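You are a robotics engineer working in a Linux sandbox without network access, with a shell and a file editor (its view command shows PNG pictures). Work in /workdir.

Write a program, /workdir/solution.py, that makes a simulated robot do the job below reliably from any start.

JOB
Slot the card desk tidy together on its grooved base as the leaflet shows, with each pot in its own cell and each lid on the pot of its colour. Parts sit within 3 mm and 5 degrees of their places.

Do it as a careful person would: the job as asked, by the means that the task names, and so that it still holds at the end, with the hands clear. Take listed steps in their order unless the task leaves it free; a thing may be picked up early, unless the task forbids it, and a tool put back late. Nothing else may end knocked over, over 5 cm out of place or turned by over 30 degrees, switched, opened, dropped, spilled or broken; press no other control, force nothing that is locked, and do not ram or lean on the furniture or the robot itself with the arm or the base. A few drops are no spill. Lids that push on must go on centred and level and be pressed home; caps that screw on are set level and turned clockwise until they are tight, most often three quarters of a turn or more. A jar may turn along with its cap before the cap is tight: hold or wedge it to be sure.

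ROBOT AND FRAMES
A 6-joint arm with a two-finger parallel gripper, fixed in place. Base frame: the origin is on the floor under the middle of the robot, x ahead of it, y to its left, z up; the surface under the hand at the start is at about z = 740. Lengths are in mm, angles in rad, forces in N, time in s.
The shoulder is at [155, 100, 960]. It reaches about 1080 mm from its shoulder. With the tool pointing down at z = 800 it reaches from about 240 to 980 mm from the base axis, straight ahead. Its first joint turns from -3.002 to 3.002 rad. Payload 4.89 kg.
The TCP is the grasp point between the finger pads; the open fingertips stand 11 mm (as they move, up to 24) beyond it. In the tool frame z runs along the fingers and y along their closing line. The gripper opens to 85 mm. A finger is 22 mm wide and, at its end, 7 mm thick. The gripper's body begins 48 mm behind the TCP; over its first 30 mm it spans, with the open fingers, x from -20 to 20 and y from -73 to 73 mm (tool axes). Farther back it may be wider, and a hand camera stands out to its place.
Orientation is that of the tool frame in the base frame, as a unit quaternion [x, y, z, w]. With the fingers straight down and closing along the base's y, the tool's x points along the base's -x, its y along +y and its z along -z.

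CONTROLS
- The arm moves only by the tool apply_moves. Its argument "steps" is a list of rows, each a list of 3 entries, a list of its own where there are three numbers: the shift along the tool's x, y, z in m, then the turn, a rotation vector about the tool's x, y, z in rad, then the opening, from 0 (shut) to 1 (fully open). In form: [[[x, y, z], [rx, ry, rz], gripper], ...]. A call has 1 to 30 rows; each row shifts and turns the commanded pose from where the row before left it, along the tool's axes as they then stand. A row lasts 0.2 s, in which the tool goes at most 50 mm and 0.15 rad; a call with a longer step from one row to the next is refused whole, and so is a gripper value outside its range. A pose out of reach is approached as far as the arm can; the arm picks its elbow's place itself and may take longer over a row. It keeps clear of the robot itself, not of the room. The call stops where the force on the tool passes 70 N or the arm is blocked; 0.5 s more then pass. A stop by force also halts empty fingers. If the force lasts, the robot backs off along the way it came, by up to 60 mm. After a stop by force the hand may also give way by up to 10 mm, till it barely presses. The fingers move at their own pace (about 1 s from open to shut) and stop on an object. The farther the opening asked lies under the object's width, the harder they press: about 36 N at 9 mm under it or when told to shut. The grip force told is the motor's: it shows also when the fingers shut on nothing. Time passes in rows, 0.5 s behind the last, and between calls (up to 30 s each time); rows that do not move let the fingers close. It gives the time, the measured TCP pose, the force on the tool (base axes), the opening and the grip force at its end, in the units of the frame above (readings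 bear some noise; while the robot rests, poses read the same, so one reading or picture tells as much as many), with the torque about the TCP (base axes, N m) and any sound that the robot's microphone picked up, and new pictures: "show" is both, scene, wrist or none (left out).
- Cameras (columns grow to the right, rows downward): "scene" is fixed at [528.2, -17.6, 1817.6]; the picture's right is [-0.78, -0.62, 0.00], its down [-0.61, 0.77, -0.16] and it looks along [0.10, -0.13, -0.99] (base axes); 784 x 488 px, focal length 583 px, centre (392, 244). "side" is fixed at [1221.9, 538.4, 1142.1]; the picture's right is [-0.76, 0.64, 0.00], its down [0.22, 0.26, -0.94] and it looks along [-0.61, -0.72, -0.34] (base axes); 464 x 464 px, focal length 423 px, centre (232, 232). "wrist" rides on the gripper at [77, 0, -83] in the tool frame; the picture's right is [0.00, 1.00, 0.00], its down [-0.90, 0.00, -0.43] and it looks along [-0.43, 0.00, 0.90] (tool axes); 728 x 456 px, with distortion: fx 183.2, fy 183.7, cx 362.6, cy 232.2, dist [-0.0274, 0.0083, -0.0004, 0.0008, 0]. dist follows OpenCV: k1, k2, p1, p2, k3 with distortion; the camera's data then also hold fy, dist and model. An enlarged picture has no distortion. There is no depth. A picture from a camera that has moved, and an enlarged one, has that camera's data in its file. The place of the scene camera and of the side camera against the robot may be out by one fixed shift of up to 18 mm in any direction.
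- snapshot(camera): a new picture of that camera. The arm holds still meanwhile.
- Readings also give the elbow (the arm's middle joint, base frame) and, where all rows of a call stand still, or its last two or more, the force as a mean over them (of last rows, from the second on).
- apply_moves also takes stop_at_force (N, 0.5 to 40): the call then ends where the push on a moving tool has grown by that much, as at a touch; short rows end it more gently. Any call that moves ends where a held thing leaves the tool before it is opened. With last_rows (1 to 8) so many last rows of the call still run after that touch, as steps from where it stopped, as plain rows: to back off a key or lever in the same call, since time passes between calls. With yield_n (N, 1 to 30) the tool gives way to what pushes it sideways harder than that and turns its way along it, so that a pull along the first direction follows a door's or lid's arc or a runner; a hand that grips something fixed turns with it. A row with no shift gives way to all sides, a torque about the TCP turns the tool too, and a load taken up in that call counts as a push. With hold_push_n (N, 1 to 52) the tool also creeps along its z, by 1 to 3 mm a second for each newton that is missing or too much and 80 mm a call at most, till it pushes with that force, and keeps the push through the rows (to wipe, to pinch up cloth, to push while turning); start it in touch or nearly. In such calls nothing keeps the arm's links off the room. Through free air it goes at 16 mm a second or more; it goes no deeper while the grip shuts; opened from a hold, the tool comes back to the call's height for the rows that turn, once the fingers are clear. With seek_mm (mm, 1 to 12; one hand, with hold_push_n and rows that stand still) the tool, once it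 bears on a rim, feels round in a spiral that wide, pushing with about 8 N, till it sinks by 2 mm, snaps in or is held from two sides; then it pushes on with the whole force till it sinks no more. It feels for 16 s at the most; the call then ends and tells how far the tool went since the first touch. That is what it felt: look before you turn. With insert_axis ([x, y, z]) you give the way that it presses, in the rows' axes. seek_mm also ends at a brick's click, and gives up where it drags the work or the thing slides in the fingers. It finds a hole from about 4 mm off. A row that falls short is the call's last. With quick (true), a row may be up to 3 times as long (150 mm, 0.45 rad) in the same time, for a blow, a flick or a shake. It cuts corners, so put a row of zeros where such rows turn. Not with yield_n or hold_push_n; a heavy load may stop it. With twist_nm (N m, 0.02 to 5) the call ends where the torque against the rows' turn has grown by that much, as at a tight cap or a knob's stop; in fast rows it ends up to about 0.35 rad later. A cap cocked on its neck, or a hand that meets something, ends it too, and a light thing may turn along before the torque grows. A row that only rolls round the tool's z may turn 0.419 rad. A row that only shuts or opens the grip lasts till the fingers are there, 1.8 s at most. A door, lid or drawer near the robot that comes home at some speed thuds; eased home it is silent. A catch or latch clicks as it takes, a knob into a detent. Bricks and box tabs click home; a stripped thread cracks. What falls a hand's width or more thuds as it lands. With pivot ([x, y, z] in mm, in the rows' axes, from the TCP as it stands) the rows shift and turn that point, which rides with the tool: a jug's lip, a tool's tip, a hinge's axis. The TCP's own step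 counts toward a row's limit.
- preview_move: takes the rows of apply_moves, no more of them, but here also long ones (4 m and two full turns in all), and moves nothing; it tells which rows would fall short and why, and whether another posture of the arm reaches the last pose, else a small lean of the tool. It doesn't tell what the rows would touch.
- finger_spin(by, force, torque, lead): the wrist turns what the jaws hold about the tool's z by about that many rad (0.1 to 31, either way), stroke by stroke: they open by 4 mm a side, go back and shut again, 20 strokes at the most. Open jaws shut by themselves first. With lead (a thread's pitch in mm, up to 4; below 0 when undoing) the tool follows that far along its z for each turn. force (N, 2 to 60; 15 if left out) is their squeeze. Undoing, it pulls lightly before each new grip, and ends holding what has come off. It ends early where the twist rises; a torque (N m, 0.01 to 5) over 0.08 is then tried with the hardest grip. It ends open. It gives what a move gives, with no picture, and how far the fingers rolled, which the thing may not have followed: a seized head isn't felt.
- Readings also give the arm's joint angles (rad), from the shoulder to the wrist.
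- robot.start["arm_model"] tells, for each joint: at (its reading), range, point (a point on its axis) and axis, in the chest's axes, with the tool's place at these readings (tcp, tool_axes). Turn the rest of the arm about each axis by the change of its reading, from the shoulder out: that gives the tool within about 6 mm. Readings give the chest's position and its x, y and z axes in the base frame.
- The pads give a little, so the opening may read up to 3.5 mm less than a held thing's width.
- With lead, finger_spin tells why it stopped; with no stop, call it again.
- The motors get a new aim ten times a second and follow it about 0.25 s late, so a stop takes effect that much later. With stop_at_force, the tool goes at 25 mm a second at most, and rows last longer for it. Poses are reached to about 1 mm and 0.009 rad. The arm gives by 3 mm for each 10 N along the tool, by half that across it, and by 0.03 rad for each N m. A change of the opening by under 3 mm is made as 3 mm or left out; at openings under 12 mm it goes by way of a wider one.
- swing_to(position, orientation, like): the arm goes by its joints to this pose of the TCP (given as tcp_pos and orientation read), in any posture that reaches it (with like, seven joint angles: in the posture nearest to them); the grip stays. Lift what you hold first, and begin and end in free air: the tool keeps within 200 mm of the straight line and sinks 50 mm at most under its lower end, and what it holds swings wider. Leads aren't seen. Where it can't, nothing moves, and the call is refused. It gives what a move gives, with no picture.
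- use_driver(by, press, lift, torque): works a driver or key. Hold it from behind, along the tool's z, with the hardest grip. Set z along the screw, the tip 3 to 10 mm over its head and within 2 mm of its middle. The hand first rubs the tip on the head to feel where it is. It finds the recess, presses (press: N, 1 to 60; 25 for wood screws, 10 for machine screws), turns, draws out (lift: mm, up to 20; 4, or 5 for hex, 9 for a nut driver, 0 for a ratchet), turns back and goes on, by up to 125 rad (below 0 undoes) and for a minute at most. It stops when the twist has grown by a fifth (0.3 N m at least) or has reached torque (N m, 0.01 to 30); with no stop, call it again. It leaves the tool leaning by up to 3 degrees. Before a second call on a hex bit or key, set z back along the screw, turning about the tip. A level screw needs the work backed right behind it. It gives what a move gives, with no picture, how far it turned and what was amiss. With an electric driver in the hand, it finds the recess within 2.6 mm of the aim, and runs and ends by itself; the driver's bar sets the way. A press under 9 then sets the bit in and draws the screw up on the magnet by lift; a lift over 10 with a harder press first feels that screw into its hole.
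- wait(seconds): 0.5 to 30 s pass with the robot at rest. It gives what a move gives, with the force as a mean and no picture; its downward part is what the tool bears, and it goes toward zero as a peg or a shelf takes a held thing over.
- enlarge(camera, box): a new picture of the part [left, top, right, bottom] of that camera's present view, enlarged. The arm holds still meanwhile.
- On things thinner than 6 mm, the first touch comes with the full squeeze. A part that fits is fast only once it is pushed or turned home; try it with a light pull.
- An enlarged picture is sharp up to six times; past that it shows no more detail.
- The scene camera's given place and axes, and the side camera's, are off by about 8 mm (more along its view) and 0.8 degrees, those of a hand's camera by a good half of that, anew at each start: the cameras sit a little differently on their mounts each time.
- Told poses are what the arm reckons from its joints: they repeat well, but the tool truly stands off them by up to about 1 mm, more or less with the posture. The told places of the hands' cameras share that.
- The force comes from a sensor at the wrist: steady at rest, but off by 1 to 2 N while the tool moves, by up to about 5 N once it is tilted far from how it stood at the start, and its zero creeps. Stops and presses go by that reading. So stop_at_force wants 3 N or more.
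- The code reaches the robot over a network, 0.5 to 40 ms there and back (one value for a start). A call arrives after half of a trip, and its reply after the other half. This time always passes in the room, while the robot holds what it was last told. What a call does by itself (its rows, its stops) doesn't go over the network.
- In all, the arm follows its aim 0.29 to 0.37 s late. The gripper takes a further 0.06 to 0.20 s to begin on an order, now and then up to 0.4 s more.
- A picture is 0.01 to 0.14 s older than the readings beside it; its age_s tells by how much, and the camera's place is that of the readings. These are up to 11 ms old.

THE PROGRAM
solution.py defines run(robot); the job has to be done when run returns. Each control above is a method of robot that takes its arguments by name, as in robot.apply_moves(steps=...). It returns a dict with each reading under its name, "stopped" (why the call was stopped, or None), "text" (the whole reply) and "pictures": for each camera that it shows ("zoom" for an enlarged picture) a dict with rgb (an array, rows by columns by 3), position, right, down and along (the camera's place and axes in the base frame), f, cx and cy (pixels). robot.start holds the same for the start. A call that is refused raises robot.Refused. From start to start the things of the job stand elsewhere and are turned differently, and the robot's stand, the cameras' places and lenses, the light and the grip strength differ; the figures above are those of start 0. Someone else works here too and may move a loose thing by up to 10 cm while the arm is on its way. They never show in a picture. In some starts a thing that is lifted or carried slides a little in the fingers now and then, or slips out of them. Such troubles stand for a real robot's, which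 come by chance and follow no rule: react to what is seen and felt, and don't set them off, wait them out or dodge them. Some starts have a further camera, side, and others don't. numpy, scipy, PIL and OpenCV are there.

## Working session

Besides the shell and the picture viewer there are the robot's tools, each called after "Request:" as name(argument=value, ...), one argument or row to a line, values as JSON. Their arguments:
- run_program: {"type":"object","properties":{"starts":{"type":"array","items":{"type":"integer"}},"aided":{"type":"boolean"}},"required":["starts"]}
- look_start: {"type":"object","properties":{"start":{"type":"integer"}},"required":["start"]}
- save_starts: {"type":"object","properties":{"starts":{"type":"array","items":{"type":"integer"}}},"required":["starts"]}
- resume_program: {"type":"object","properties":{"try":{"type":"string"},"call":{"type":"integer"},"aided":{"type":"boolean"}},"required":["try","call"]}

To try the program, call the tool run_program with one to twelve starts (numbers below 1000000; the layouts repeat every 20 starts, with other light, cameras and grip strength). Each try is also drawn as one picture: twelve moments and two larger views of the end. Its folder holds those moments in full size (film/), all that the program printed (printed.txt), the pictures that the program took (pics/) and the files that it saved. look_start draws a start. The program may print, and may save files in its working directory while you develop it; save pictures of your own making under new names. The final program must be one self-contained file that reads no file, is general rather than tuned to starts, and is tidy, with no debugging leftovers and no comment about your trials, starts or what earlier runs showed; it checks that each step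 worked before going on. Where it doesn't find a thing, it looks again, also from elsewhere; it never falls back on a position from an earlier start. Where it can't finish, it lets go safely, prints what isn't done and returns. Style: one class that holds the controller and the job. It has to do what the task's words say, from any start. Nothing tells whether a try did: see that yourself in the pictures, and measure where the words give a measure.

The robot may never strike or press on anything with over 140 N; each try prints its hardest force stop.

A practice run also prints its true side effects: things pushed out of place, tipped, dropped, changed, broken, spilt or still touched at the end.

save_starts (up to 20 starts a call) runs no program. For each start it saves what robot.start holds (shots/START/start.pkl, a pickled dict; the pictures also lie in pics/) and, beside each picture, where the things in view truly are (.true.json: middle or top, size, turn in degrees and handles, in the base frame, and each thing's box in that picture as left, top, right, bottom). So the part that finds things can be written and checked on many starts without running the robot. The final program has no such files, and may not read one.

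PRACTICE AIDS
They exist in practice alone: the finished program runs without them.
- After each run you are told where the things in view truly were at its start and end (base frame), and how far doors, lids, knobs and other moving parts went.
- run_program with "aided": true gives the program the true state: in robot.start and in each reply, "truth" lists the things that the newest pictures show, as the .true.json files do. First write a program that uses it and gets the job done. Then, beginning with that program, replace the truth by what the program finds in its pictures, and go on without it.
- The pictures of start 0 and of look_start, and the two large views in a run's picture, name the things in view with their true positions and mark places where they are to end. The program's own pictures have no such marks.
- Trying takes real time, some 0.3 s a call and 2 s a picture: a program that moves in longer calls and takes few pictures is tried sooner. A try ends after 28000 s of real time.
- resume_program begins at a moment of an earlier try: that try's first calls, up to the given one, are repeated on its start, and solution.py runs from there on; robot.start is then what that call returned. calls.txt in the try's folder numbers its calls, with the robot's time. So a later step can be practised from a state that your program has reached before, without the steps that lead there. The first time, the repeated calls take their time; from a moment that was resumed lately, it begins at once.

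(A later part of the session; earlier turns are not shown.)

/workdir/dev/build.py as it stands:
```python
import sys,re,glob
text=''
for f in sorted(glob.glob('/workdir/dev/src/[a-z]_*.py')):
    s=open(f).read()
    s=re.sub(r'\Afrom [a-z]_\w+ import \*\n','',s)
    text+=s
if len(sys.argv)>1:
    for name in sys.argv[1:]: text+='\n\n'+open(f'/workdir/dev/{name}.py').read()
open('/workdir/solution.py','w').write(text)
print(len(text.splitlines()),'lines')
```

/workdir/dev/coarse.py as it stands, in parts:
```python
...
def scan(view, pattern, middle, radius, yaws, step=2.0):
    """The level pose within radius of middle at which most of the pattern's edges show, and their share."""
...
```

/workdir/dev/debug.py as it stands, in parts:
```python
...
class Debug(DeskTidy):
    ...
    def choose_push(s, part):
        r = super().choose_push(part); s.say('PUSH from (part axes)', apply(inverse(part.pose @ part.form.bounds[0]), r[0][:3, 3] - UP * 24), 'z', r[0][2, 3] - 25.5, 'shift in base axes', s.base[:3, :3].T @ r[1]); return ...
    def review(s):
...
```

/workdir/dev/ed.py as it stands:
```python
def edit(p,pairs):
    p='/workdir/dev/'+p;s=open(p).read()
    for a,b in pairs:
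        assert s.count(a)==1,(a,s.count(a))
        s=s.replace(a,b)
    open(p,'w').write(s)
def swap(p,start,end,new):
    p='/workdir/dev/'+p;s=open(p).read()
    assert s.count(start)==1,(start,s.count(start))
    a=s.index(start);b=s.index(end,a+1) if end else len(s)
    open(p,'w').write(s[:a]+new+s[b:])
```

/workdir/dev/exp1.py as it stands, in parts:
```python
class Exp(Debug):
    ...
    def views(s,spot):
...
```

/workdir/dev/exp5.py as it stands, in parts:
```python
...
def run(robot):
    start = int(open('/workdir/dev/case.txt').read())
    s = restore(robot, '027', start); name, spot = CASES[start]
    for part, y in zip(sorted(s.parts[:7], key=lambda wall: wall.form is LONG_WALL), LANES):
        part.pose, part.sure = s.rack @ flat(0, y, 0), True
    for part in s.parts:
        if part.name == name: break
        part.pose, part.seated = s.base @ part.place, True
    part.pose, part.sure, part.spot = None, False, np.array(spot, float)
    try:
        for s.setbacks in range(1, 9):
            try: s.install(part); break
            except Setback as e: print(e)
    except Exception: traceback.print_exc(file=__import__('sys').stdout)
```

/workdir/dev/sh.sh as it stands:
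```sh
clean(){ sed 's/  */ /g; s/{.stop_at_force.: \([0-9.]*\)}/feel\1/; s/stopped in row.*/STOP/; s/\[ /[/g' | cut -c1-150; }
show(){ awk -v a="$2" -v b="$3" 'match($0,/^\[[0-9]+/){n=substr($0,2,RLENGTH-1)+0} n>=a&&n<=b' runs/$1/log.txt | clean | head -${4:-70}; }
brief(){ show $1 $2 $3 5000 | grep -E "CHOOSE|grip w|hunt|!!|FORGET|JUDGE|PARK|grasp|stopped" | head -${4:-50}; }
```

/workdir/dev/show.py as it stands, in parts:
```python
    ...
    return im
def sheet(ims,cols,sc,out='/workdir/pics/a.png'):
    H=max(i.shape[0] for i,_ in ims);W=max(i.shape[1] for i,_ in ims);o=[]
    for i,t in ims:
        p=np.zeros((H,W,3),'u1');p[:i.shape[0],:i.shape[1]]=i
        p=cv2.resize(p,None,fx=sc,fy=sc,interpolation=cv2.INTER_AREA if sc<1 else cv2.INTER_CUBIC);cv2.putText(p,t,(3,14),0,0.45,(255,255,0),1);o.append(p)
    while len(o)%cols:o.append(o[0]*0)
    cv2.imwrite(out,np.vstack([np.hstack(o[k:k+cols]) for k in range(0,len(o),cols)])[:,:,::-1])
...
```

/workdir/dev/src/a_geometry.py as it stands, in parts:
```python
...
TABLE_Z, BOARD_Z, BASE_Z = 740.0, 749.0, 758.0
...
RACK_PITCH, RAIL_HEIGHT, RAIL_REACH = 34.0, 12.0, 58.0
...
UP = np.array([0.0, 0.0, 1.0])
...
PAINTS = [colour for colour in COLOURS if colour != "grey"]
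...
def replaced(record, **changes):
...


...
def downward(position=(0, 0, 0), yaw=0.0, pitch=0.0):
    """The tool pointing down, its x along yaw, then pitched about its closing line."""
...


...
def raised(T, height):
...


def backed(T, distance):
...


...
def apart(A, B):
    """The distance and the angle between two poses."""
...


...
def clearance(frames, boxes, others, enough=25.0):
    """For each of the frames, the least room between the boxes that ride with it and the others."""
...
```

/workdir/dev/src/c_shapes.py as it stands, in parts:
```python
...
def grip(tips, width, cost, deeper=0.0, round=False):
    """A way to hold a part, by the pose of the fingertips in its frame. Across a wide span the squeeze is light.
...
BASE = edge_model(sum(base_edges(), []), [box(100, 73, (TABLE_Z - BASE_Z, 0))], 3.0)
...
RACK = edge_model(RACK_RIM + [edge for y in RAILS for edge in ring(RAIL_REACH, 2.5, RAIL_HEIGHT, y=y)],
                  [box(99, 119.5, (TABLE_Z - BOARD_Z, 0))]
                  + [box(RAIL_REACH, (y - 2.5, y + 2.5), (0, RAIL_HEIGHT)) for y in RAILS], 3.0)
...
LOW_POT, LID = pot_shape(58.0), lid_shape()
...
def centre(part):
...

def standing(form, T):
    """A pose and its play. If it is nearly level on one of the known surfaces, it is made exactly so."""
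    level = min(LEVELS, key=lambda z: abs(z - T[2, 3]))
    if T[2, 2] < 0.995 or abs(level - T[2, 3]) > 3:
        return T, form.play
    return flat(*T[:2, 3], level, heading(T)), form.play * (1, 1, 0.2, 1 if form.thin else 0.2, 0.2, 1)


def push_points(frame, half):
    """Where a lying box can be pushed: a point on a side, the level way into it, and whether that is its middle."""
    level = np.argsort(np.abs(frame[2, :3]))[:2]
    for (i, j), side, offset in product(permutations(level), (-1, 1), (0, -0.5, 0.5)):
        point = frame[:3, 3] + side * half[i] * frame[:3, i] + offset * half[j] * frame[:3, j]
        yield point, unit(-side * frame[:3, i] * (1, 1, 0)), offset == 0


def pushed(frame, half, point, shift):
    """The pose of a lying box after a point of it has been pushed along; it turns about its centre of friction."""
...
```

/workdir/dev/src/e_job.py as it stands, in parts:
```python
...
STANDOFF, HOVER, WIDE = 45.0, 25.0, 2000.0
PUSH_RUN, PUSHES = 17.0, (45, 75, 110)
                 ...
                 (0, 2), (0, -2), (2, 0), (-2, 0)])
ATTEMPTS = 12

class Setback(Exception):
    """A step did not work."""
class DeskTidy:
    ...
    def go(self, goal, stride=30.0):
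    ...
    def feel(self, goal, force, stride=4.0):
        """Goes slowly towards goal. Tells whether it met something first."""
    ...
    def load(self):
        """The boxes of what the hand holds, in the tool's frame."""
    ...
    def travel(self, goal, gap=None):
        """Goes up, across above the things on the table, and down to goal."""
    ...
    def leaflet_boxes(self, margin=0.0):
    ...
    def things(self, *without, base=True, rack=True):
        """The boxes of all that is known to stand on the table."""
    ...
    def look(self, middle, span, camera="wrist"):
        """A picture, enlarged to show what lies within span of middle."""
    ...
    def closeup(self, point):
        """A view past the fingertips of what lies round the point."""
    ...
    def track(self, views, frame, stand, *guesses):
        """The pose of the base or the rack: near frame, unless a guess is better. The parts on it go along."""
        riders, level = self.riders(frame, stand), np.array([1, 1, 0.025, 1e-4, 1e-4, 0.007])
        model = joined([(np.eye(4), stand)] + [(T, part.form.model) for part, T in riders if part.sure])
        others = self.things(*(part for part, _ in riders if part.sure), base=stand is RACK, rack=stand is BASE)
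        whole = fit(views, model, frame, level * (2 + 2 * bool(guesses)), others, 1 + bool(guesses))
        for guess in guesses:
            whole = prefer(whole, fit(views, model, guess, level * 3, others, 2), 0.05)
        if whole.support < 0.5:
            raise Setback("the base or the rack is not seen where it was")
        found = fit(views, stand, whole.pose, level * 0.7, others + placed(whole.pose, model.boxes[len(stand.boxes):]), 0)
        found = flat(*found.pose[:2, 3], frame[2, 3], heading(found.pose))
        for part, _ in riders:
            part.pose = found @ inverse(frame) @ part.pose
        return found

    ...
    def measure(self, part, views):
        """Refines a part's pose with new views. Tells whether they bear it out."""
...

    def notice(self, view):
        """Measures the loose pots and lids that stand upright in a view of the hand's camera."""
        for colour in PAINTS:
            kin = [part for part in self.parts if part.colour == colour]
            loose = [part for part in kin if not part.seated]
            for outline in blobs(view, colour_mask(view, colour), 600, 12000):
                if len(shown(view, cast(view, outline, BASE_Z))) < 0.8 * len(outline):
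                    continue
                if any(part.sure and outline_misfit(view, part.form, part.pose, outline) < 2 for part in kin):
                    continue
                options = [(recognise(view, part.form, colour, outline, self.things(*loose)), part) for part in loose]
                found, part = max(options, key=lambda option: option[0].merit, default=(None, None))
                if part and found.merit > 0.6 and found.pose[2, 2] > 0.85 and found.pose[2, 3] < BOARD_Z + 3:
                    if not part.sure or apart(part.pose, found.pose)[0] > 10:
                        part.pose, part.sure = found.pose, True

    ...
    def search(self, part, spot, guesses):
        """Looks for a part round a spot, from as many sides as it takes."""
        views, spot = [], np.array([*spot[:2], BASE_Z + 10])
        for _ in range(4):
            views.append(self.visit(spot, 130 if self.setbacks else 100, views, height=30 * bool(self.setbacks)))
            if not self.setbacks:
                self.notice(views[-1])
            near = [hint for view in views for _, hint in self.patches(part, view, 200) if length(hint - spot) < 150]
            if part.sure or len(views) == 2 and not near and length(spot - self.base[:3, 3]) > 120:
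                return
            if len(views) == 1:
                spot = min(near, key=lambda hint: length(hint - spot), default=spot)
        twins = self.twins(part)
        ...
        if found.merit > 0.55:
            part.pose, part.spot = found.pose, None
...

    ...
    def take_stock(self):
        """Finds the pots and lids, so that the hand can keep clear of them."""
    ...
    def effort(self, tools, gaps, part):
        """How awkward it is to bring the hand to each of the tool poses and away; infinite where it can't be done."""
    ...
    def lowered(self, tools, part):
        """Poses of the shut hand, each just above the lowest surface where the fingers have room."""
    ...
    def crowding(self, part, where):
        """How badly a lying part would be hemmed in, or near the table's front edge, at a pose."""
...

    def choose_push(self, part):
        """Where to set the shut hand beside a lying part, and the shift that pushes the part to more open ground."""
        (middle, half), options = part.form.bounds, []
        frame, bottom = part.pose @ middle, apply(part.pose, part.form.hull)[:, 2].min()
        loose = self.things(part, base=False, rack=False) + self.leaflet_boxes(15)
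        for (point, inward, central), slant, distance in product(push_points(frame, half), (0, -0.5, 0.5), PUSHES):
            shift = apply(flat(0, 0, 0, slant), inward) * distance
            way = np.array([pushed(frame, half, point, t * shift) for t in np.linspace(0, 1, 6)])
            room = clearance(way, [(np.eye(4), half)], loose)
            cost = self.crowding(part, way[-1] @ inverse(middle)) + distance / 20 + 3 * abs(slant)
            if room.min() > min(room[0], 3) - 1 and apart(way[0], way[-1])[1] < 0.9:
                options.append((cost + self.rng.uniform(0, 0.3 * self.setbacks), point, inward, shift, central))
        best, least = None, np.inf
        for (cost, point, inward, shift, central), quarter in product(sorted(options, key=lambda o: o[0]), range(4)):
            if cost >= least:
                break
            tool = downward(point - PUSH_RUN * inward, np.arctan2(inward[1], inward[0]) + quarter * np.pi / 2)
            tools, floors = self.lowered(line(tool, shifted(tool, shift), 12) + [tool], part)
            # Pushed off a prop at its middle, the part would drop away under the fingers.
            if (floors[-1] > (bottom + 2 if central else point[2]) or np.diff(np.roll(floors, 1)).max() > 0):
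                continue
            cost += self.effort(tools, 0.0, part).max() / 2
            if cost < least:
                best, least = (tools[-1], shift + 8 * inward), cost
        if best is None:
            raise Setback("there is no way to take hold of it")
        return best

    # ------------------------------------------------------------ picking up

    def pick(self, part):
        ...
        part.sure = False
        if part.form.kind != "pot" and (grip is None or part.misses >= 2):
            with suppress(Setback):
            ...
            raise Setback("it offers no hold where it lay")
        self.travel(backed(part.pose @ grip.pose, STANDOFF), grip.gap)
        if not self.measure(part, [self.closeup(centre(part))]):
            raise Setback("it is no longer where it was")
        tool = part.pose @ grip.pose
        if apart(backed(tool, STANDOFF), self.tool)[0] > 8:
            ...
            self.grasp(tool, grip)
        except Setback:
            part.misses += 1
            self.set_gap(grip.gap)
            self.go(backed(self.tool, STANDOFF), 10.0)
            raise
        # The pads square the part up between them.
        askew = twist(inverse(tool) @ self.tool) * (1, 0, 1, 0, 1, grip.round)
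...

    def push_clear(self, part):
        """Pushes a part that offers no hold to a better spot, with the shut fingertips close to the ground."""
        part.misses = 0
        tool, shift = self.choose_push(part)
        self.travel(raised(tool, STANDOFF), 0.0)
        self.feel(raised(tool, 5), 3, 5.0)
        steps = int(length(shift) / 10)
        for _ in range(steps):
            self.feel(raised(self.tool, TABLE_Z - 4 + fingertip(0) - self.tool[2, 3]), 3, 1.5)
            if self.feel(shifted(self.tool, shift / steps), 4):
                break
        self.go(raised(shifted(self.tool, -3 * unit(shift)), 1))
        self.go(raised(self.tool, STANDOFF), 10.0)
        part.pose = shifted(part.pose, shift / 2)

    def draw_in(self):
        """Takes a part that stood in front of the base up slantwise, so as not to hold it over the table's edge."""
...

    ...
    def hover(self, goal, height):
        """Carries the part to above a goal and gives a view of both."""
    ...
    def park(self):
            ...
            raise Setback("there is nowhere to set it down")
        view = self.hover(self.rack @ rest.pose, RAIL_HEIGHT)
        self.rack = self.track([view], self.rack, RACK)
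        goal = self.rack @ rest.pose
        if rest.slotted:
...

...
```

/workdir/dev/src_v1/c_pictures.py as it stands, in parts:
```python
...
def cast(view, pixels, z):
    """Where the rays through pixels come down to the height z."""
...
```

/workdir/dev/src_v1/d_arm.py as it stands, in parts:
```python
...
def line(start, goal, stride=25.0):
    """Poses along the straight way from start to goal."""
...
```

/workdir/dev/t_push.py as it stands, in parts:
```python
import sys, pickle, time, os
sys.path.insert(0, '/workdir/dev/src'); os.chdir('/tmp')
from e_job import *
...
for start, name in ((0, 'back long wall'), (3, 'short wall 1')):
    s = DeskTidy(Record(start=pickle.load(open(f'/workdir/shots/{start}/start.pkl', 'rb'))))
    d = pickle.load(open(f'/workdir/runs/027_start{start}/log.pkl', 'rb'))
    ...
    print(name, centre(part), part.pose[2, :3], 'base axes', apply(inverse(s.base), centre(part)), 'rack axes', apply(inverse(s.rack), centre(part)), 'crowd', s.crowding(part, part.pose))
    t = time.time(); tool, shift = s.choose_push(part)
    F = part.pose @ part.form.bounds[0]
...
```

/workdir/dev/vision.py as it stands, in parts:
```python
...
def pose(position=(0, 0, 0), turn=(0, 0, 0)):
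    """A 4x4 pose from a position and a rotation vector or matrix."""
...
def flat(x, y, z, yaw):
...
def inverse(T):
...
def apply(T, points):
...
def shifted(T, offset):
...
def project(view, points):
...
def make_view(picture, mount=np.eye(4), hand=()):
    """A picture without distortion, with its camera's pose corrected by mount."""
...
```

View /workdir/runs/031_start3/film.png

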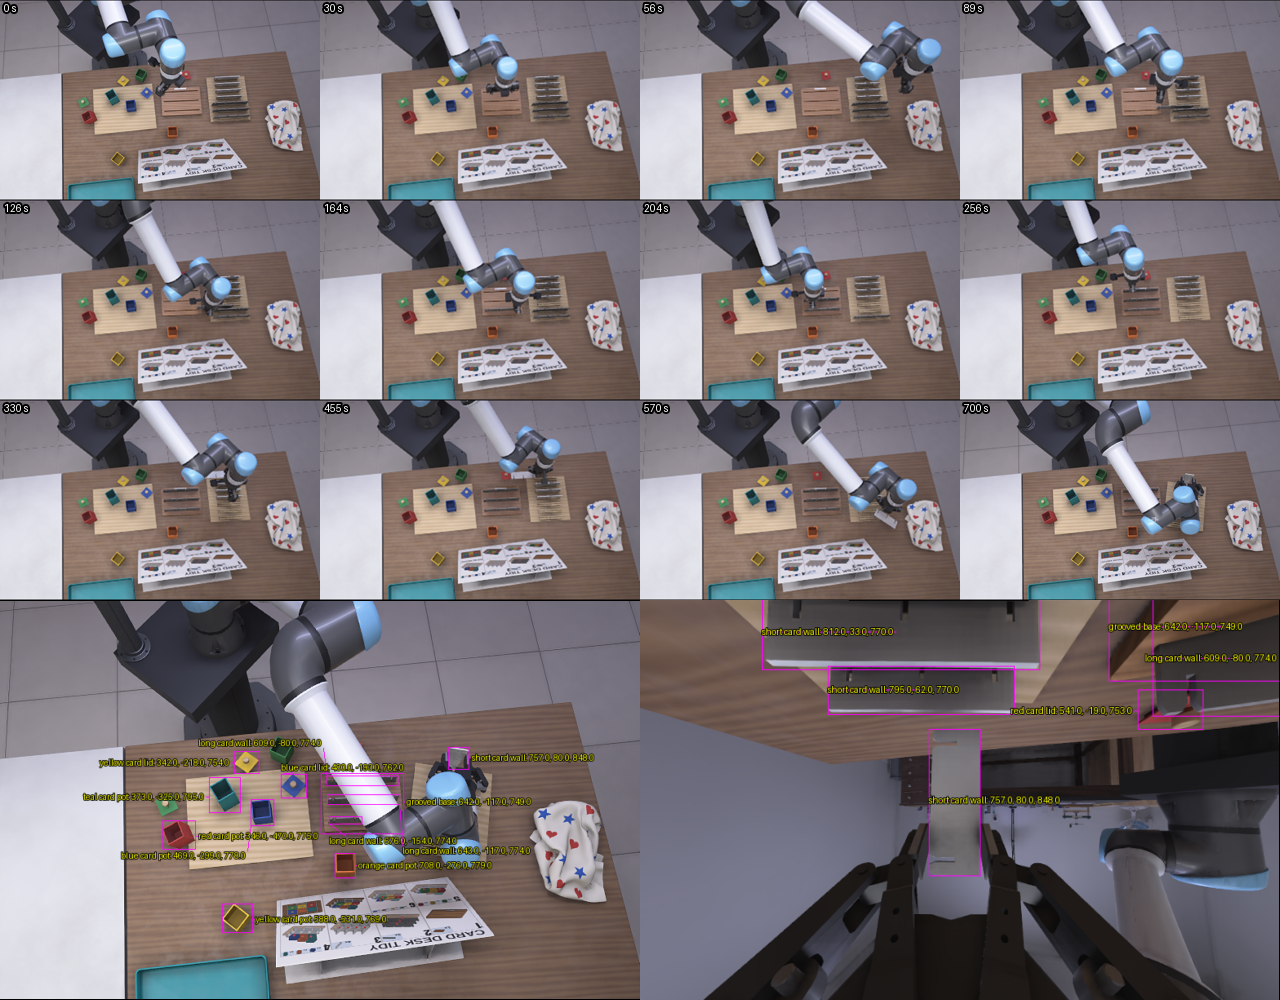

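```bash
cd /workdir; cat > /tmp/p2.py <<'EOF'
import sys; sys.path.insert(0, '/workdir/dev')
from ed import *
swap('src/e_job.py', '    def choose_push(self, part):', '    # ------------------------------------------------------------ picking up', '''    def choose_push(self, part):
        """The poses through which the shut hand pushes a lying part to more open ground."""
        (middle, half), options = part.form.bounds, []
        frame, bottom = part.pose @ middle, apply(part.pose, part.form.hull)[:, 2].min()
        loose = self.things(part, base=False, rack=False) + self.leaflet_boxes(15)
        for (point, inward, central), slant, distance in product(push_points(frame, half), (0, -0.5, 0.5), PUSHES):
            shift = apply(flat(0, 0, 0, slant), inward) * distance
            way = np.array([pushed(frame, half, point, t * shift) for t in np.linspace(0, 1, 6)])
            room = clearance(way, [(np.eye(4), half)], loose)
            cost = self.crowding(part, way[-1] @ inverse(middle)) + distance / 20 + 6 * abs(slant)
            if room.min() > min(room[0], 3) - 1 and apart(way[0], way[-1])[1] < 0.9:
                options.append((cost + self.rng.uniform(0, 0.3 * self.setbacks), point, inward, shift, central))
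        best, least = None, np.inf
        for (cost, point, inward, shift, central), quarter in product(sorted(options, key=lambda o: o[0]), range(4)):
            if cost >= least:
                break
            tool = downward(point - PUSH_RUN * inward, np.arctan2(inward[1], inward[0]) + quarter * np.pi / 2)
            tools, floors = self.lowered([tool] + line(tool, shifted(tool, shift + 8 * inward), 10), part)
            # Pushed off a prop near its middle, the part would drop away under the fingers.
            if floors[0] < (bottom + 2 if central else point[2]) and np.diff(floors).max() <= 0:
                cost += self.effort(tools, 0.0, part).max() / 2
                best, least = (tools, cost) if cost < least else (best, least)
        if best is None:
            raise Setback("there is no room to push it")
        return best

''')
swap('src/e_job.py', '    def push_clear(self, part):', '    def draw_in(self):', '''    def push_clear(self, part):
        """Pushes a part that offers no hold to a better spot, with the shut fingertips close to the ground."""
        part.misses = 0
        tools = self.choose_push(part)
        self.travel(raised(tools[0], STANDOFF), 0.0)
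        for here, there in zip(tools, tools[1:]):
            if self.tool[2, 3] > here[2, 3] + 1 and self.feel(raised(here, -3.5), 3, 2.0):
                self.go(raised(self.tool, 1))
            if self.feel(raised(there, self.tool[2, 3] - there[2, 3]), 4):
                break
        self.go(raised(self.tool, STANDOFF), 10.0)
        part.pose = shifted(part.pose, (self.tool - tools[0])[:3, 3] * (0.5, 0.5, 0))

''')
edit('src/c_shapes.py', [("(0, -0.5, 0.5)):\n        point", "(0, -0.4, 0.4, -0.9, 0.9)):\n        point"), ("offset == 0", "abs(offset) < 0.5"),
   ("and whether that is its middle.", "and whether it is central.")])
edit('src/e_job.py', [('ATTEMPTS = 12', 'ATTEMPTS = 16'),
('''        self.travel(backed(part.pose @ grip.pose, STANDOFF), grip.gap)
        if not self.measure(part, [self.closeup(centre(part))]):
            raise Setback("it is no longer where it was")
''', '''        part.misses += 1
        self.travel(backed(part.pose @ grip.pose, STANDOFF), grip.gap)
        if not self.measure(part, [self.closeup(centre(part))]):
            raise Setback("it is no longer where it was")
'''), ('''        except Setback:
            part.misses += 1
''', '''        except Setback:
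'''), ('(grip is None or part.misses >= 2)', '(grip is None or part.misses >= 3)'),
('''        view = self.hover(self.rack @ rest.pose, RAIL_HEIGHT)
        self.rack = self.track([view], self.rack, RACK)
''', '''        screens = self.hover(self.rack @ rest.pose, RAIL_HEIGHT).screens
        view = replaced(self.look((self.rack @ rest.pose)[:3, 3], 90), screens=screens)
        self.rack = self.track([view], self.rack, RACK)
'''),
('''        if whole.support < 0.5:
            raise Setback("the base or the rack is not seen where it was")
''', '''        if whole.asked < 20 and not guesses:
            return frame
        if whole.support < 0.5:
            raise Setback("the base or the rack is not seen where it was")
'''),
('''    def notice(self, view):
        """Measures the loose pots and lids that stand upright in a view of the hand's camera."""
        for colour in PAINTS:
''', '''    def notice(self, view, colours):
        """Measures the loose pots and lids that stand upright in a view of the hand's camera."""
        for colour in colours:
'''), ('''            if not self.setbacks:
                self.notice(views[-1])
''', '''            self.notice(views[-1], [colour for colour in PAINTS if not self.setbacks or colour != part.colour])
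''')])
edit('debug.py', [('''apply(inverse(part.pose @ part.form.bounds[0]), r[0][:3, 3] - UP * 24), 'z', r[0][2, 3] - 25.5, 'shift in base axes', s.base[:3, :3].T @ r[1]); return r''',
 '''apply(inverse(part.pose @ part.form.bounds[0]), r[0][:3, 3] - UP * 24), 'z', r[[0, -1], 2, 3] - 25.5, 'shift in base axes', s.base[:3, :3].T @ (r[-1] - r[0])[:3, 3]); return r''')])
edit('exp5.py', [('''    part.pose, part.sure, part.spot = None, False, np.array(spot, float)
    try:
''', '''    try:
        for other in s.parts[:7]: other.sure = True
        s.take_stock()
        part.pose, part.sure, part.spot = None, False, np.array(spot, float)
'''), ('range(1, 9)', 'range(1, 14)')])
EOF
python3 /tmp/p2.py; grep -n "def make_view" -A22 dev/src/d_pictures.py; grep -n "notice" dev/*.py dev/src/*.py | cut -c1-120
```

```text
6:def make_view(picture, mount=np.eye(4), gains=1.0, screens=()):
7-    """A picture without distortion. mount corrects its camera's pose; screens are boxes in front of it."""
8-    axes = np.column_stack([picture["right"], picture["down"], picture["along"]])
9-    told = pose(picture["position"], Rotation.from_matrix(axes).as_matrix())
10-    image = cv2.GaussianBlur(picture["rgb"].astype(np.float32), (0, 0), 0.8)
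11-    return Record(image=image, told=told, pose=told @ mount, gains=gains, f=picture["f"],
12-                  centre=np.array([picture["cx"], picture["cy"]]) - 0.5, screens=list(screens))
13-
14-
15-def project(view, points):
16-    local = apply(inverse(view.pose), points)
17-    return view.f * local[..., :2] / np.maximum(local[..., 2:], 1.0) + view.centre
18-
19-
20-def cast(view, pixels, z):
21-    """Where the rays through pixels come down to the height z."""
22-    rays = np.insert((pixels - view.centre) / view.f, 2, 1.0, axis=-1) @ view.pose[:3, :3].T
23-    return view.pose[:3, 3] + rays * ((z - view.pose[2, 3]) / np.minimum(rays[..., 2], -0.05))[..., None]
24-
25-
26-def shown(view, points, others=()):
27-    """Indices of the points that lie in the picture with nothing in front of them."""
28-    pixels = project(view, points)
dev/solution_022.py:1205:    def notice(self, view):
dev/solution_022.py:1252:                self.notice(views[-1])
dev/src/e_job.py:288:    def notice(self, view, colours):
dev/src/e_job.py:340:            self.notice(views[-1], [colour for colour in PAINTS if not self.setbacks or colour != p
```

```bash
cd /workdir; python3 - <<'EOF'
import sys; sys.path.insert(0, '/workdir/dev')
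from ed import *
edit('src/e_job.py', [('''        if part.form.kind != "pot" and (grip is None or part.misses >= 3):
''', '''        if (grip is None or part.misses >= 3) and lies_low(part):
''')])
edit('src/c_shapes.py', [('''def standing(form, T):''', '''def lies_low(part):
    """Whether a part is a fallen wall or a lid, on or near the table."""
    flat_wall = part.form.thin and abs(part.pose[2, 1]) > 0.7
    return (flat_wall or part.form is LID) and apply(part.pose, part.form.hull)[:, 2].min() < BASE_Z + 8


def standing(form, T):''')])
EOF
sed -i 's/t = time.time(); tool, shift = s.choose_push(part)/t = time.time(); tools = s.choose_push(part); tool, shift = tools[0], (tools[-1] - tools[0])[:3, 3]/' dev/t_push.py; python3 dev/t_push.py; echo 0 > dev/case.txt; python3 dev/build.py debug resume exp5
```

```text
back long wall [ 860.1 -179.9  752.6] [ 0.   0.9 -0.4] base axes [ 6.1 88.8 -5.4] rack axes [239.8  92.2   3.6] crowd 14.60664974237589
 from [105.   -2.7 -22.1] z 758.0 shift part axes [-73.8  -1.2  40.2] base axes [ 73.6  36.4 -18. ] 0.5 s
short wall 1 [706.9 124.4 747.6] [ 0.  -1.  -0.2] base axes [-209.7 -137.3  -10.3] rack axes [  30.  -134.    -1.4] crowd 21.266260619258073
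 from [80.   6.   1.5] z 740.0 shift part axes [-83.  -0.  -0.] base axes [83.  -0.1  0. ] 0.8 s
1905 lines
```

Request:
resume_program(
  try="027_start0",
  call=43,
  aided=true,
)

```text
start 0: the program ran to its end; ended at 602 s after 246 calls; force stops 0; side effects: none; picture: runs/032_start0/film.png
truly, at the start (base frame, mm): grooved base middle [794.0, -120.0, 749.0], turned -128.0 degrees; long card wall middle [989.0, 32.0, 775.0], turned -135.0 degrees; long card wall middle [1013.0, 8.0, 775.0], turned -135.0 degrees; long card wall middle [1037.0, -16.0, 775.0], turned -135.0 degrees; short card wall middle [893.0, 128.0, 770.0], turned -135.0 degrees; short card wall middle [917.0, 104.0, 770.0], turned -135.0 degrees; short card wall middle [941.0, 80.0, 770.0], turned -135.0 degrees; short card wall middle [965.0, 56.0, 770.0], turned -135.0 degrees; teal card pot middle [765.0, -357.0, 790.0], turned -61.0 degrees; orange card pot middle [533.0, -127.0, 779.0], turned -12.0 degrees; blue card pot middle [610.0, -299.0, 778.0], turned -134.0 degrees; blue card lid middle [734.0, -515.0, 753.0], turned 92.0 degrees; red card pot middle [396.0, -479.0, 769.0], turned -3.0 degrees; red card lid middle [347.0, -370.0, 753.0], turned 134.0 degrees; yellow card pot middle [650.0, -61.0, 769.0], turned -167.0 degrees; yellow card lid middle [469.0, -239.0, 757.0], turned -17.0 degrees
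truly, at the end (base frame, mm): grooved base middle [792.0, -123.0, 749.0], turned -128.0 degrees; long card wall middle [832.0, -153.0, 774.0], turned 52.0 degrees; long card wall middle [1013.0, 8.0, 775.0], turned -135.0 degrees; long card wall middle [1037.0, -16.0, 775.0], turned -135.0 degrees; short card wall middle [893.0, 128.0, 770.0], turned -135.0 degrees; short card wall middle [917.0, 104.0, 770.0], turned -135.0 degrees; short card wall middle [941.0, 80.0, 770.0], turned -135.0 degrees; short card wall middle [965.0, 56.0, 770.0], turned -135.0 degrees; teal card pot middle [762.0, -359.0, 790.0], turned -54.0 degrees; orange card pot middle [533.0, -127.0, 779.0], turned -12.0 degrees; blue card pot middle [602.0, -306.0, 778.0], turned -136.0 degrees; blue card lid middle [734.0, -515.0, 753.0], turned 92.0 degrees; red card pot middle [396.0, -479.0, 769.0], turned -3.0 degrees; red card lid middle [347.0, -370.0, 753.0], turned 134.0 degrees; yellow card pot middle [650.0, -61.0, 769.0], turned -167.0 degrees; yellow card lid middle [465.0, -240.0, 757.0], turned -24.0 degrees
[38] it offers no hold where it lay
[70] it offers no hold where it lay
[103] it offers no hold where it lay
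[129] it offers no hold where it lay
[185] it needs another hold
```

```bash
cd /workdir; . dev/sh.sh; show 032_start0 0 999 2000 | grep -E "CHOOSE|PUSH|grip w|!!|JUDGE|PARK|grasp" | head -40; echo 3 > dev/case.txt
```

```text
[33 t117 c22] CHOOSE back long wall at [859.97 -179.72 752.97] up [0. 0.91 -0.42] yaw 52
[33 t117 c26] PUSH from (part axes) [104.99 -3.39 -21.82] z [758. 740.] shift in base axes [73.6 36.41 -18. ]
!! it offers no hold where it lay
[50 t170 c44] CHOOSE back long wall at [860.61 -180.63 752.39] up [0. 0.91 -0.41] yaw 52
[50 t170 c48] PUSH from (part axes) [104.99 -2.62 -22.22] z [758. 740.] shift in base axes [73.59 36.42 -18. ]
!! it offers no hold where it lay
[94 t260 c64] CHOOSE back long wall at [858.93 -197.84 742.36] up [0. 1. -0.] yaw 52
[94 t260 c69] PUSH from (part axes) [104.99 -1.35 -10.4 ] z [740. 740.] shift in base axes [47.48 21.59 0. ]
!! it offers no hold where it lay
[118 t326 c87] CHOOSE back long wall at [848.51 -214.09 741.92] up [0. 1. 0.] yaw 51
[118 t326 c95] PUSH from (part axes) [105. -0.61 -0. ] z [740. 740.] shift in base axes [47.89 20.67 0. ]
!! it offers no hold where it lay
[141 t390 c113] CHOOSE back long wall at [828.26 -249.11 741.99] up [0. 1. -0.01] yaw 46
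[141 t390 c120] grip w 52.0 [-33.74 22.88 26. ] z [-0.64 -0.77 -0. ] x [-0.77 0.64 0. ] tilt 40
[149 t430 c120] grasp [0.58 -0.08 2.12 0.1 0.11 -0.05] gap 52.1 21.2 F [-2.6, 2.4, 0.8]
[150 t431 c120] PARK
!! it needs another hold
[200 t512 c140] CHOOSE back long wall at [994.96 25.41 836.99] up [1. 0.09 -0. ] yaw -46
[200 t512 c143] grip w 3.0 [56.38 0. 50.82] z [-0.64 -0. -0.77] x [0.77 -0. -0.64] tilt 50
[205 t540 c143] grasp [0.42 -0.2 0.42 0.19 -0.19 0.02] gap 3.1 31.0 F [2.8, -3.3, 0.6]
[246 t602 c145] JUDGE back long wall True [-0.34 -0.08 -0.02 0.13 -0.01 -0.01] base [792.42 -124.13 -128.36]
```

Request:
resume_program(
  try="027_start3",
  call=157,
  aided=true,
)

```text
start 3: the program ran to its end; ended at 736 s after 194 calls; force stops 0; side effects: none; picture: runs/033_start3/film.png
truly, at the start (base frame, mm): grooved base middle [643.0, -117.0, 749.0], turned -138.0 degrees; long card wall middle [841.0, 20.0, 775.0], turned -138.0 degrees; long card wall middle [863.0, -5.0, 775.0], turned -138.0 degrees; long card wall middle [886.0, -31.0, 775.0], turned -138.0 degrees; short card wall middle [750.0, 121.0, 770.0], turned -138.0 degrees; short card wall middle [773.0, 96.0, 770.0], turned -138.0 degrees; short card wall middle [795.0, 71.0, 770.0], turned -138.0 degrees; short card wall middle [818.0, 45.0, 770.0], turned -138.0 degrees; teal card pot middle [373.0, -325.0, 795.0], turned -19.0 degrees; orange card pot middle [708.0, -276.0, 779.0], turned -50.0 degrees; blue card pot middle [469.0, -299.0, 778.0], turned -134.0 degrees; blue card lid middle [480.0, -193.0, 762.0], turned 88.0 degrees; red card pot middle [346.0, -470.0, 775.0], turned 154.0 degrees; red card lid middle [576.0, 11.0, 753.0], turned 141.0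 degrees; yellow card pot middle [588.0, -531.0, 769.0], turned -88.0 degrees; yellow card lid middle [342.0, -218.0, 754.0], turned -88.0 degrees
truly, at the end (base frame, mm): grooved base middle [642.0, -117.0, 749.0], turned -138.0 degrees; long card wall middle [676.0, -154.0, 774.0], turned 42.0 degrees; long card wall middle [643.0, -117.0, 774.0], turned -138.0 degrees; long card wall middle [609.0, -80.0, 774.0], turned -138.0 degrees; short card wall middle [698.0, -67.0, 779.0], turned -48.0 degrees; short card wall middle [774.0, 95.0, 770.0], turned -138.0 degrees; short card wall middle [796.0, 70.0, 770.0], turned -138.0 degrees; short card wall middle [819.0, 44.0, 770.0], turned -138.0 degrees; teal card pot middle [373.0, -325.0, 795.0], turned -19.0 degrees; orange card pot middle [708.0, -276.0, 779.0], turned -50.0 degrees; blue card pot middle [469.0, -299.0, 778.0], turned -134.0 degrees; blue card lid middle [480.0, -193.0, 762.0], turned 88.0 degrees; red card pot middle [346.0, -470.0, 775.0], turned 154.0 degrees; red card lid middle [576.0, 11.0, 753.0], turned 141.0 degrees; yellow card pot middle [588.0, -531.0, 769.0], turned -88.0 degrees; yellow card lid middle [342.0, -218.0, 754.0], turned -88.0 degrees
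[45] it offers no hold where it lay
[69] it offers no hold where it lay
[100] it offers no hold where it lay
[122] it offers no hold where it lay
[163] it needs another hold
```

```bash
cd /workdir; . dev/sh.sh; show 033_start3 0 999 2000 | grep -E "CHOOSE|PUSH|grip w|!!|JUDGE|PARK|grasp" | head -40
```

```text
[36 t326 c23] CHOOSE short wall 1 at [705.78 121.84 747.51] up [-0. -0.97 -0.25] yaw 42
[36 t326 c24] PUSH from (part axes) [80. 5.78 1.46] z [740. 740.] shift in base axes [53. 0.09 0. ]
!! it offers no hold where it lay
[57 t388 c39] CHOOSE short wall 1 at [691.84 109.58 747.5 ] up [-0. -0.97 -0.25] yaw 42
[57 t388 c41] PUSH from (part axes) [80. 5.77 1.47] z [740. 740.] shift in base axes [53. -0.17 0. ]
!! it offers no hold where it lay
[80 t446 c43] JUDGE back long wall True [-0.33 0.17 0.01 0.14 0.04 -0.03] base [642.3 -117.63 -138.22]
[80 t446 c44] JUDGE middle long wall True [-0.48 0.12 -0.06 -0.01 0.02 0.06] base [642.3 -117.63 -138.22]
[80 t446 c44] JUDGE front long wall True [0.06 0.17 -0.09 -0.51 0.03 0.06] base [642.3 -117.63 -138.22]
[91 t464 c61] CHOOSE short wall 1 at [655.56 78.35 747.03] up [-0. -0.97 -0.24] yaw 42
[91 t464 c63] PUSH from (part axes) [-25.2 -3.67 37.61] z [740. 740.] shift in base axes [0.04 53. 0. ]
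!! it offers no hold where it lay
[112 t526 c79] CHOOSE short wall 1 at [662.85 72.83 749.09] up [-0. -0.95 -0.31] yaw 48
[112 t526 c81] PUSH from (part axes) [-79.99 12.82 -14.75] z [740. 740.] shift in base axes [-44.69 -26.9 0. ]
!! it offers no hold where it lay
[134 t584 c99] CHOOSE short wall 1 at [665.46 108.05 742.6 ] up [-0. -1. -0.01] yaw 60
[134 t584 c104] grip w 42.0 [43.04 -23.82 21. ] z [-0.64 0.77 -0. ] x [0.77 0.64 -0. ] tilt 40
[144 t628 c105] grasp [-0.09 0.47 2.06 -0.09 0.05 -0.36] gap 42.1 20.5 F [-0.1, 2.5, 3.7]
[146 t632 c105] PARK
!! it needs another hold
[174 t678 c122] CHOOSE short wall 1 at [728.32 106.83 812.39] up [1. -0.09 -0. ] yaw 133
[174 t678 c124] grip w 3.0 [29.96 0. 42.1 ] z [-0.5 -0. -0.87] x [0.87 -0. -0.5 ] tilt 60
[181 t711 c124] grasp [-0.05 0.39 0.16 0.16 -0.42 0.06] gap 3.2 38.9 F [-3.5, -4.8, -2.0]
[194 t736 c125] JUDGE short wall 1 True [0.26 0.17 0.09 0.07 -0. -0.05] base [641.76 -116.96 -138.24]
```

```bash
cd /workdir; . dev/sh.sh; for r in 032_start0 033_start3; do echo $r; grep -E "stopped|PUSH|!!" runs/$r/log.txt | sed 's/stopped in row \([0-9]*\):.*got/r\1/; s/PUSH.*/PUSH/' | clean | sed -n 1,22p; done
cat > dev/t_layout.py <<'EOF'
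import sys, pickle, json, glob
sys.path.insert(0, '/workdir/dev/src')
from e_job import *
tiles = []
for start in range(20):
    st = pickle.load(open(f'/workdir/shots/{start}/start.pkl', 'rb'))
    view = make_view(st['pictures']['scene'])
    base = scan(view, BASE.marks, cast(view, view.centre, BASE_Z), 600, np.radians(np.arange(0, 360, 3))).pose
    x, y = np.meshgrid(np.arange(-480, 480, 3.0), np.arange(300, -240, -3.0))
    px = project(view, apply(base, np.stack([x, y, 0 * x - 9], -1))).astype(np.float32)
    t = cv2.remap(st['pictures']['scene']['rgb'], px[..., 0], px[..., 1], cv2.INTER_LINEAR)
    cv2.putText(t, str(start), (2, 14), 0, 0.5, (255, 255, 0)); tiles.append(t)
cv2.imwrite('/workdir/pics/a.png', np.vstack([np.hstack(tiles[k:k + 4]) for k in range(0, 20, 4)])[..., ::-1])
EOF
python3 dev/t_layout.py
```

```text
032_start0
[33 t117 c26] PUSH
[37 t149 c26] stopped r3 [907.4 -85.9 781.6] F [-0.5, -0.8, 0.5] gap 0.0
!! it offers no hold where it lay
[50 t170 c48] PUSH
[53 t202 c48] stopped r25 [907.8 -85. 781.6] F [0.6, 0.0, 0.5] gap 0.0
[61 t214 c48] stopped r11 [897. -138.3 766.5] F [-0.1, -0.1, 0.7] gap 0.0
[64 t218 c48] stopped r3 [894.9 -146.4 766.6] F [-1.4, 0.2, 2.1] gap 0.0
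[67 t221 c48] stopped r3 [892.8 -156.3 766.8] F [-0.1, 0.1, 0.1] gap 0.0
!! it offers no hold where it lay
[94 t260 c69] PUSH
[97 t293 c69] stopped r25 [915.3 -108.5 763.6] F [0.6, -0.4, 0.7] gap 0.0
[102 t300 c69] stopped r3 [907.2 -141.6 765.8] F [0.1, -0.6, 1.7] gap 0.0
!! it offers no hold where it lay
[118 t326 c95] PUSH
[121 t363 c95] stopped r24 [914.4 -132.5 763.7] F [-0.1, -0.1, 0.4] gap 0.0
!! it offers no hold where it lay
[160 t452 c124] feel4.0 in goal [12.55 -0.12 -9.02 -0.08 5.81 0.31] F [-2.4, -1.9, 1.7] gap 52.1 STOP
[164 t457 c124] feel4.0 in goal [12.64 1.39 -9.13 -0.22 5.87 0.34] F [-2.0, -2.0, 1.9] gap 52.1 STOP
[175 t470 c124] feel4.0 in goal [12.54 -0.74 -9.14 -0.22 5.87 0.34] F [-2.5, -1.7, 1.6] gap 52.1 STOP
[179 t476 c124] feel4.0 in goal [-0.23 -0.23 -8.76 0.19 5.53 0.27] F [-2.0, -2.2, 2.1] gap 52.1 STOP
[182 t480 c124] feel6 in goal [-0.13 0.4 -0.04 -0.24 0.3 0.48] F [-1.2, -2.7, 1.6] gap 52.1 STOP
!! it needs another hold
033_start3
[36 t326 c24] PUSH
[40 t363 c25] stopped r24 [765.5 175.1 763.6] F [-0.7, -1.0, 1.4] gap 0.0
[44 t368 c25] stopped r3 [749.1 160.9 764.2] F [0.0, -0.2, 0.5] gap 0.0
!! it offers no hold where it lay
[57 t388 c41] PUSH
[61 t420 c42] stopped r25 [751.8 162.9 763.5] F [-1.6, -0.2, 0.6] gap 0.0
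!! it offers no hold where it lay
[91 t464 c63] PUSH
[95 t500 c63] stopped r25 [612.4 89.1 763.7] F [-0.5, -0.5, 1.1] gap 0.0
[99 t505 c63] stopped r3 [626. 73.1 765.4] F [-0.3, 0.2, 1.1] gap 0.0
!! it offers no hold where it lay
[112 t526 c81] PUSH
[115 t557 c82] stopped r25 [622.8 0.5 763.8] F [-1.2, 0.2, 0.6] gap 0.0
[121 t564 c82] stopped r3 [636.2 42.8 765.2] F [-0.4, 0.0, -0.1] gap 0.0
!! it offers no hold where it lay
[157 t652 c106] feel4.0 in goal [-1.05 0.03 -6.74 -0.11 6.17 -0.14] F [-3.1, 0.1, -3.5] gap 42.1 STOP
[160 t656 c106] feel6 in goal [0.06 0.23 0.26 0.02 0.05 -0.05] F [-2.9, 0.2, -4.4] gap 42.1 STOP
!! it needs another hold
[190 t732 c125] feel6.0 in goal [-0.13 0.08 0.31 0.39 -0.07 -0.15] F [0.9, -1.1, 3.0] gap 3.2 STOP
```

View /workdir/pics/a.png

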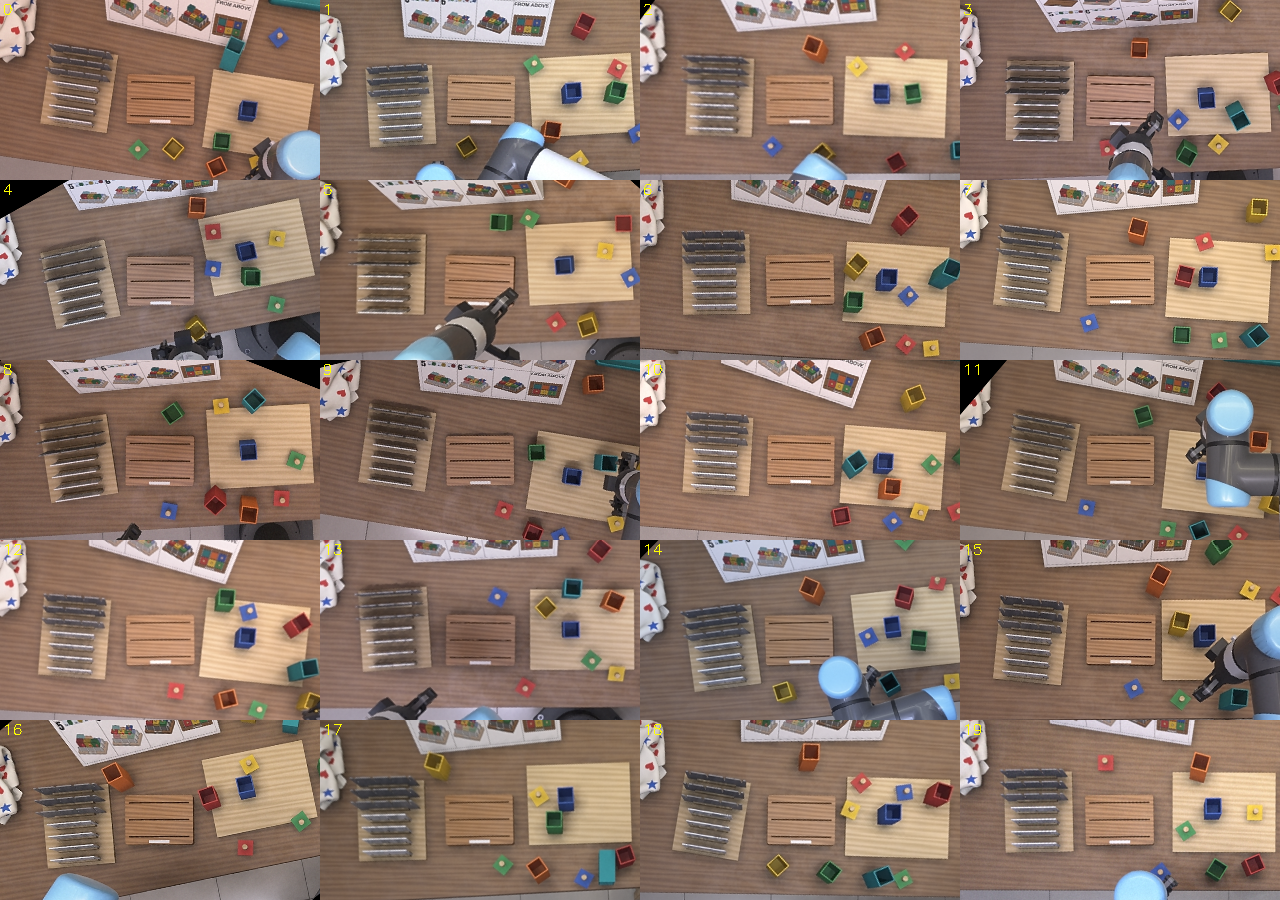

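```bash
cd /workdir; grep -n "^def " dev/src/d_pictures.py; sed -n '/^def scan/,/^def white_balance/p' dev/src/d_pictures.py | head -90
```

```text
6:def make_view(picture, mount=np.eye(4), gains=1.0, screens=()):
15:def project(view, points):
20:def cast(view, pixels, z):
26:def shown(view, points, others=()):
33:def sample(image, pixels):
39:def white_balance(view, base):
46:def hsv(view):
50:def colour_mask(view, colour):
56:def coverage(views, form, colour, T, others, if_hidden=0.0):
73:def top_view(view, image, frame, half, step):
82:def scan(view, pattern, middle, radius, yaws, step=2.0):
108:def find_rack(view, near):
119:def find_leaflet(view, near):
151:def blobs(view, mask, least, most):
160:def attitudes(form):
170:def match_outline(view, form, outline, levels=(744.0,)):
191:def visible_edges(view, model, T, others=(), most=700):
202:def edge_profiles(view, model, T, chosen, reach):
217:def match_edges(view, model, T, chosen, reach):
232:def misses(matches, T):
237:def slopes(residuals, x):
242:def solve(residuals, x, scales):
251:def importance(J):
258:def climb(seen, J, x):
282:def fit(views, model, guess, sigma, others=(), climbs=1):
309:def outline_misfit(view, form, T, outline):
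316:def recognise(view, form, colour, outline, others):
331:def prefer(expected, other, margin):
336:def right_way_round(views, form, found, others):
349:def refine(views, form, guess, others):
364:def cells(offsets):
369:def unexplained(view, colour, known):
379:def evidence(views, colour, points, twins, others):
395:def tumbled(form, points, volume):
415:def hunt(views, form, colour, middle, twins, others, guesses=()):
def scan(view, pattern, middle, radius, yaws, step=2.0):
    """The level pose within radius of middle at which most of the pattern's edges show, and their share."""
    blur = max(0.1, 0.5 * step * view.f / length(view.pose[:3, 3] - middle))
    shade = cv2.GaussianBlur(np.log(view.image.mean(2) + 12), (0, 0), blur)
    cells, ways = np.round(pattern.points[:, :2] / step).astype(int), np.abs(pattern.bright).argmax(1)
    levels = pattern.points[:, 2].round()
    rim, size = np.abs(cells).max() + 2, int(radius / step)
    best = Record(support=-1.0)
    for yaw in yaws:
        total = np.zeros((2 * size + 1,) * 2, np.int16)
        for z in np.unique(levels):
            plan = top_view(view, shade, flat(*middle[:2], middle[2] + z, yaw), size + rim, step)
            for way, smear in enumerate(((1, 5), (5, 1))):
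                slope = np.nan_to_num(cv2.Sobel(plan, -1, 1 - way, way, ksize=1))
                slope = np.clip(cv2.blur(slope, smear) * 160, -32, 32).astype(np.int16)
                for i in np.flatnonzero((levels == z) & (ways == way)):
                    u, v = cells[i] + rim
                    window = slope[v:v + 2 * size + 1, u:u + 2 * size + 1]
                    (np.add if pattern.bright[i, way] > 0 else np.subtract)(total, window, out=total)
        _, score, _, (u, v) = cv2.minMaxLoc(total)
        if score / 32 / len(cells) > best.support:
            best = Record(pose=flat(*middle, yaw) @ flat((u - size) * step, (v - size) * step, 0),
                          support=score / 32 / len(cells))
    return best


def find_rack(view, near):
    """The rack, found by its board and its white walls and turned so that all its walls are grey."""
    marks = joined([(np.eye(4), RACK.marks)] + [(flat(0, y, 0), SHORT_WALL.marks) for y in LANES[:4]])
    found = scan(view, marks, np.array([*near[:2], BOARD_Z]), 450, np.radians(np.arange(0, 360, 2)))
    walls = np.concatenate([form.body + (0, y, 0) for form, y in zip(RACKED, LANES)])
    options = [found.pose @ flat(0, k * RACK_PITCH, 0, yaw) for k in range(-3, 4) for yaw in (0, np.pi)]
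    saturation = hsv(view)[1]
    found.pose = min(options, key=lambda T: sample(saturation, project(view, apply(T, walls))).mean())
    return found


def find_leaflet(view, near):
    """The pose at which the leaning sheet covers print, has a white margin and ends against the table."""
    hue, saturation, value = hsv(view)
    white = (saturation < 0.16) & (value > 0.6 * np.percentile(value[saturation < 0.16], 95))
    wood = (saturation > 0.2) & (np.abs(hue - 28) < 18)
    paper = np.pad(cv2.GaussianBlur(np.float32(white) - wood, (0, 0), 1.2), 1)
    dense = cv2.blur(np.float32(white), (21, 21))
    ink = np.pad(np.clip(np.minimum(dense, 1 - dense) * 6, 0, 1), 1)
    across, up = np.linspace(-1, 1, 9), np.linspace(0, 1, 6)
    rim = np.array([*product(across, (0, 1)), *product((-1, 1), up[1:-1])])
    panels = [(x, y, 0) for x in (-150, -50, 50, 150) for y in (70, 190)]

    def read(image, places, points):
        x, y, z = apply(SHEET, points).T
        cos, sin = np.cos(places[:, 2:]), np.sin(places[:, 2:])
        world = [places[:, :1] + cos * x - sin * y, places[:, 1:2] + sin * x + cos * y, TABLE_Z + z + 0 * cos]
        return sample(image, project(view, np.stack(world, axis=-1)) + 1)

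    def merits(places, inset):
        inner, outer = (read(paper, places, np.insert(rim * (210 - d, 297 - 2 * d) + (0, d), 2, 0, axis=1))
                        for d in (inset, -inset))
        return (np.minimum(inner - outer, 2 * inner).mean(1) + read(ink, places, panels).mean(1)) / 3

    place, score = np.array([*near[:2], 0.0]), 0.0
    for steps, stride, inset in (((18, 18, 20), (25, 25, 0.155), 18), ((7, 7, 5), (6, 6, 0.035), 8),
                                 ((5, 5, 4), (2.5, 2.5, 0.012), 5)):
        places = place + np.array(list(product(*(range(-n, n + 1) for n in steps)))) * stride
        merit = np.concatenate([merits(chunk, inset) for chunk in np.array_split(places, 4)])
        place, score = places[merit.argmax()], merit.max()
    return Record(pose=flat(*place[:2], TABLE_Z, place[2]), support=score)


def blobs(view, mask, least, most):
    """The outlines of the mask's patches that are between least and most mm2 large on the table."""
    mask = cv2.morphologyEx(mask, cv2.MORPH_OPEN, np.ones((3, 3), np.uint8))
    outlines = [c[:, 0].astype(float) for c in cv2.findContours(mask, cv2.RETR_EXTERNAL, cv2.CHAIN_APPROX_NONE)[0]]
    depths = [apply(inverse(view.pose), cast(view, c.mean(0), BASE_Z + 10))[2] for c in outlines]
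    return [c for c, depth in zip(outlines, depths)
            if least < cv2.contourArea(np.float32(c)) * (depth / view.f) ** 2 < most]


def attitudes(form):
    """Rotations in which a pot or a lid may rest, and how unusual each is."""
    leans = [(0, 1, 0.0), (15, 8, 0.15), (90, 4, 0.3), (180, 1, 0.4)]
    leans += [(27, 8, 0.2), (130, 4, 0.4)] if form is LID else [(75, 4, 0.5), (105, 4, 0.5)]
    found = [(flat(0, 0, 0, np.radians(yaw + 360 * k / ways)) @ pose(turn=(np.radians(lean), 0, 0))
              @ flat(0, 0, 0, -2 * np.pi * k / ways), unusual)
             for lean, ways, unusual in leans for k in range(ways) for yaw in range(0, 90, 9)]
    return np.array([T for T, _ in found]), np.array([unusual for _, unusual in found])


def match_outline(view, form, outline, levels=(744.0,)):
    """Poses of a pot or lid whose silhouette is like the outline, the best first, and their misfits in mm."""
```

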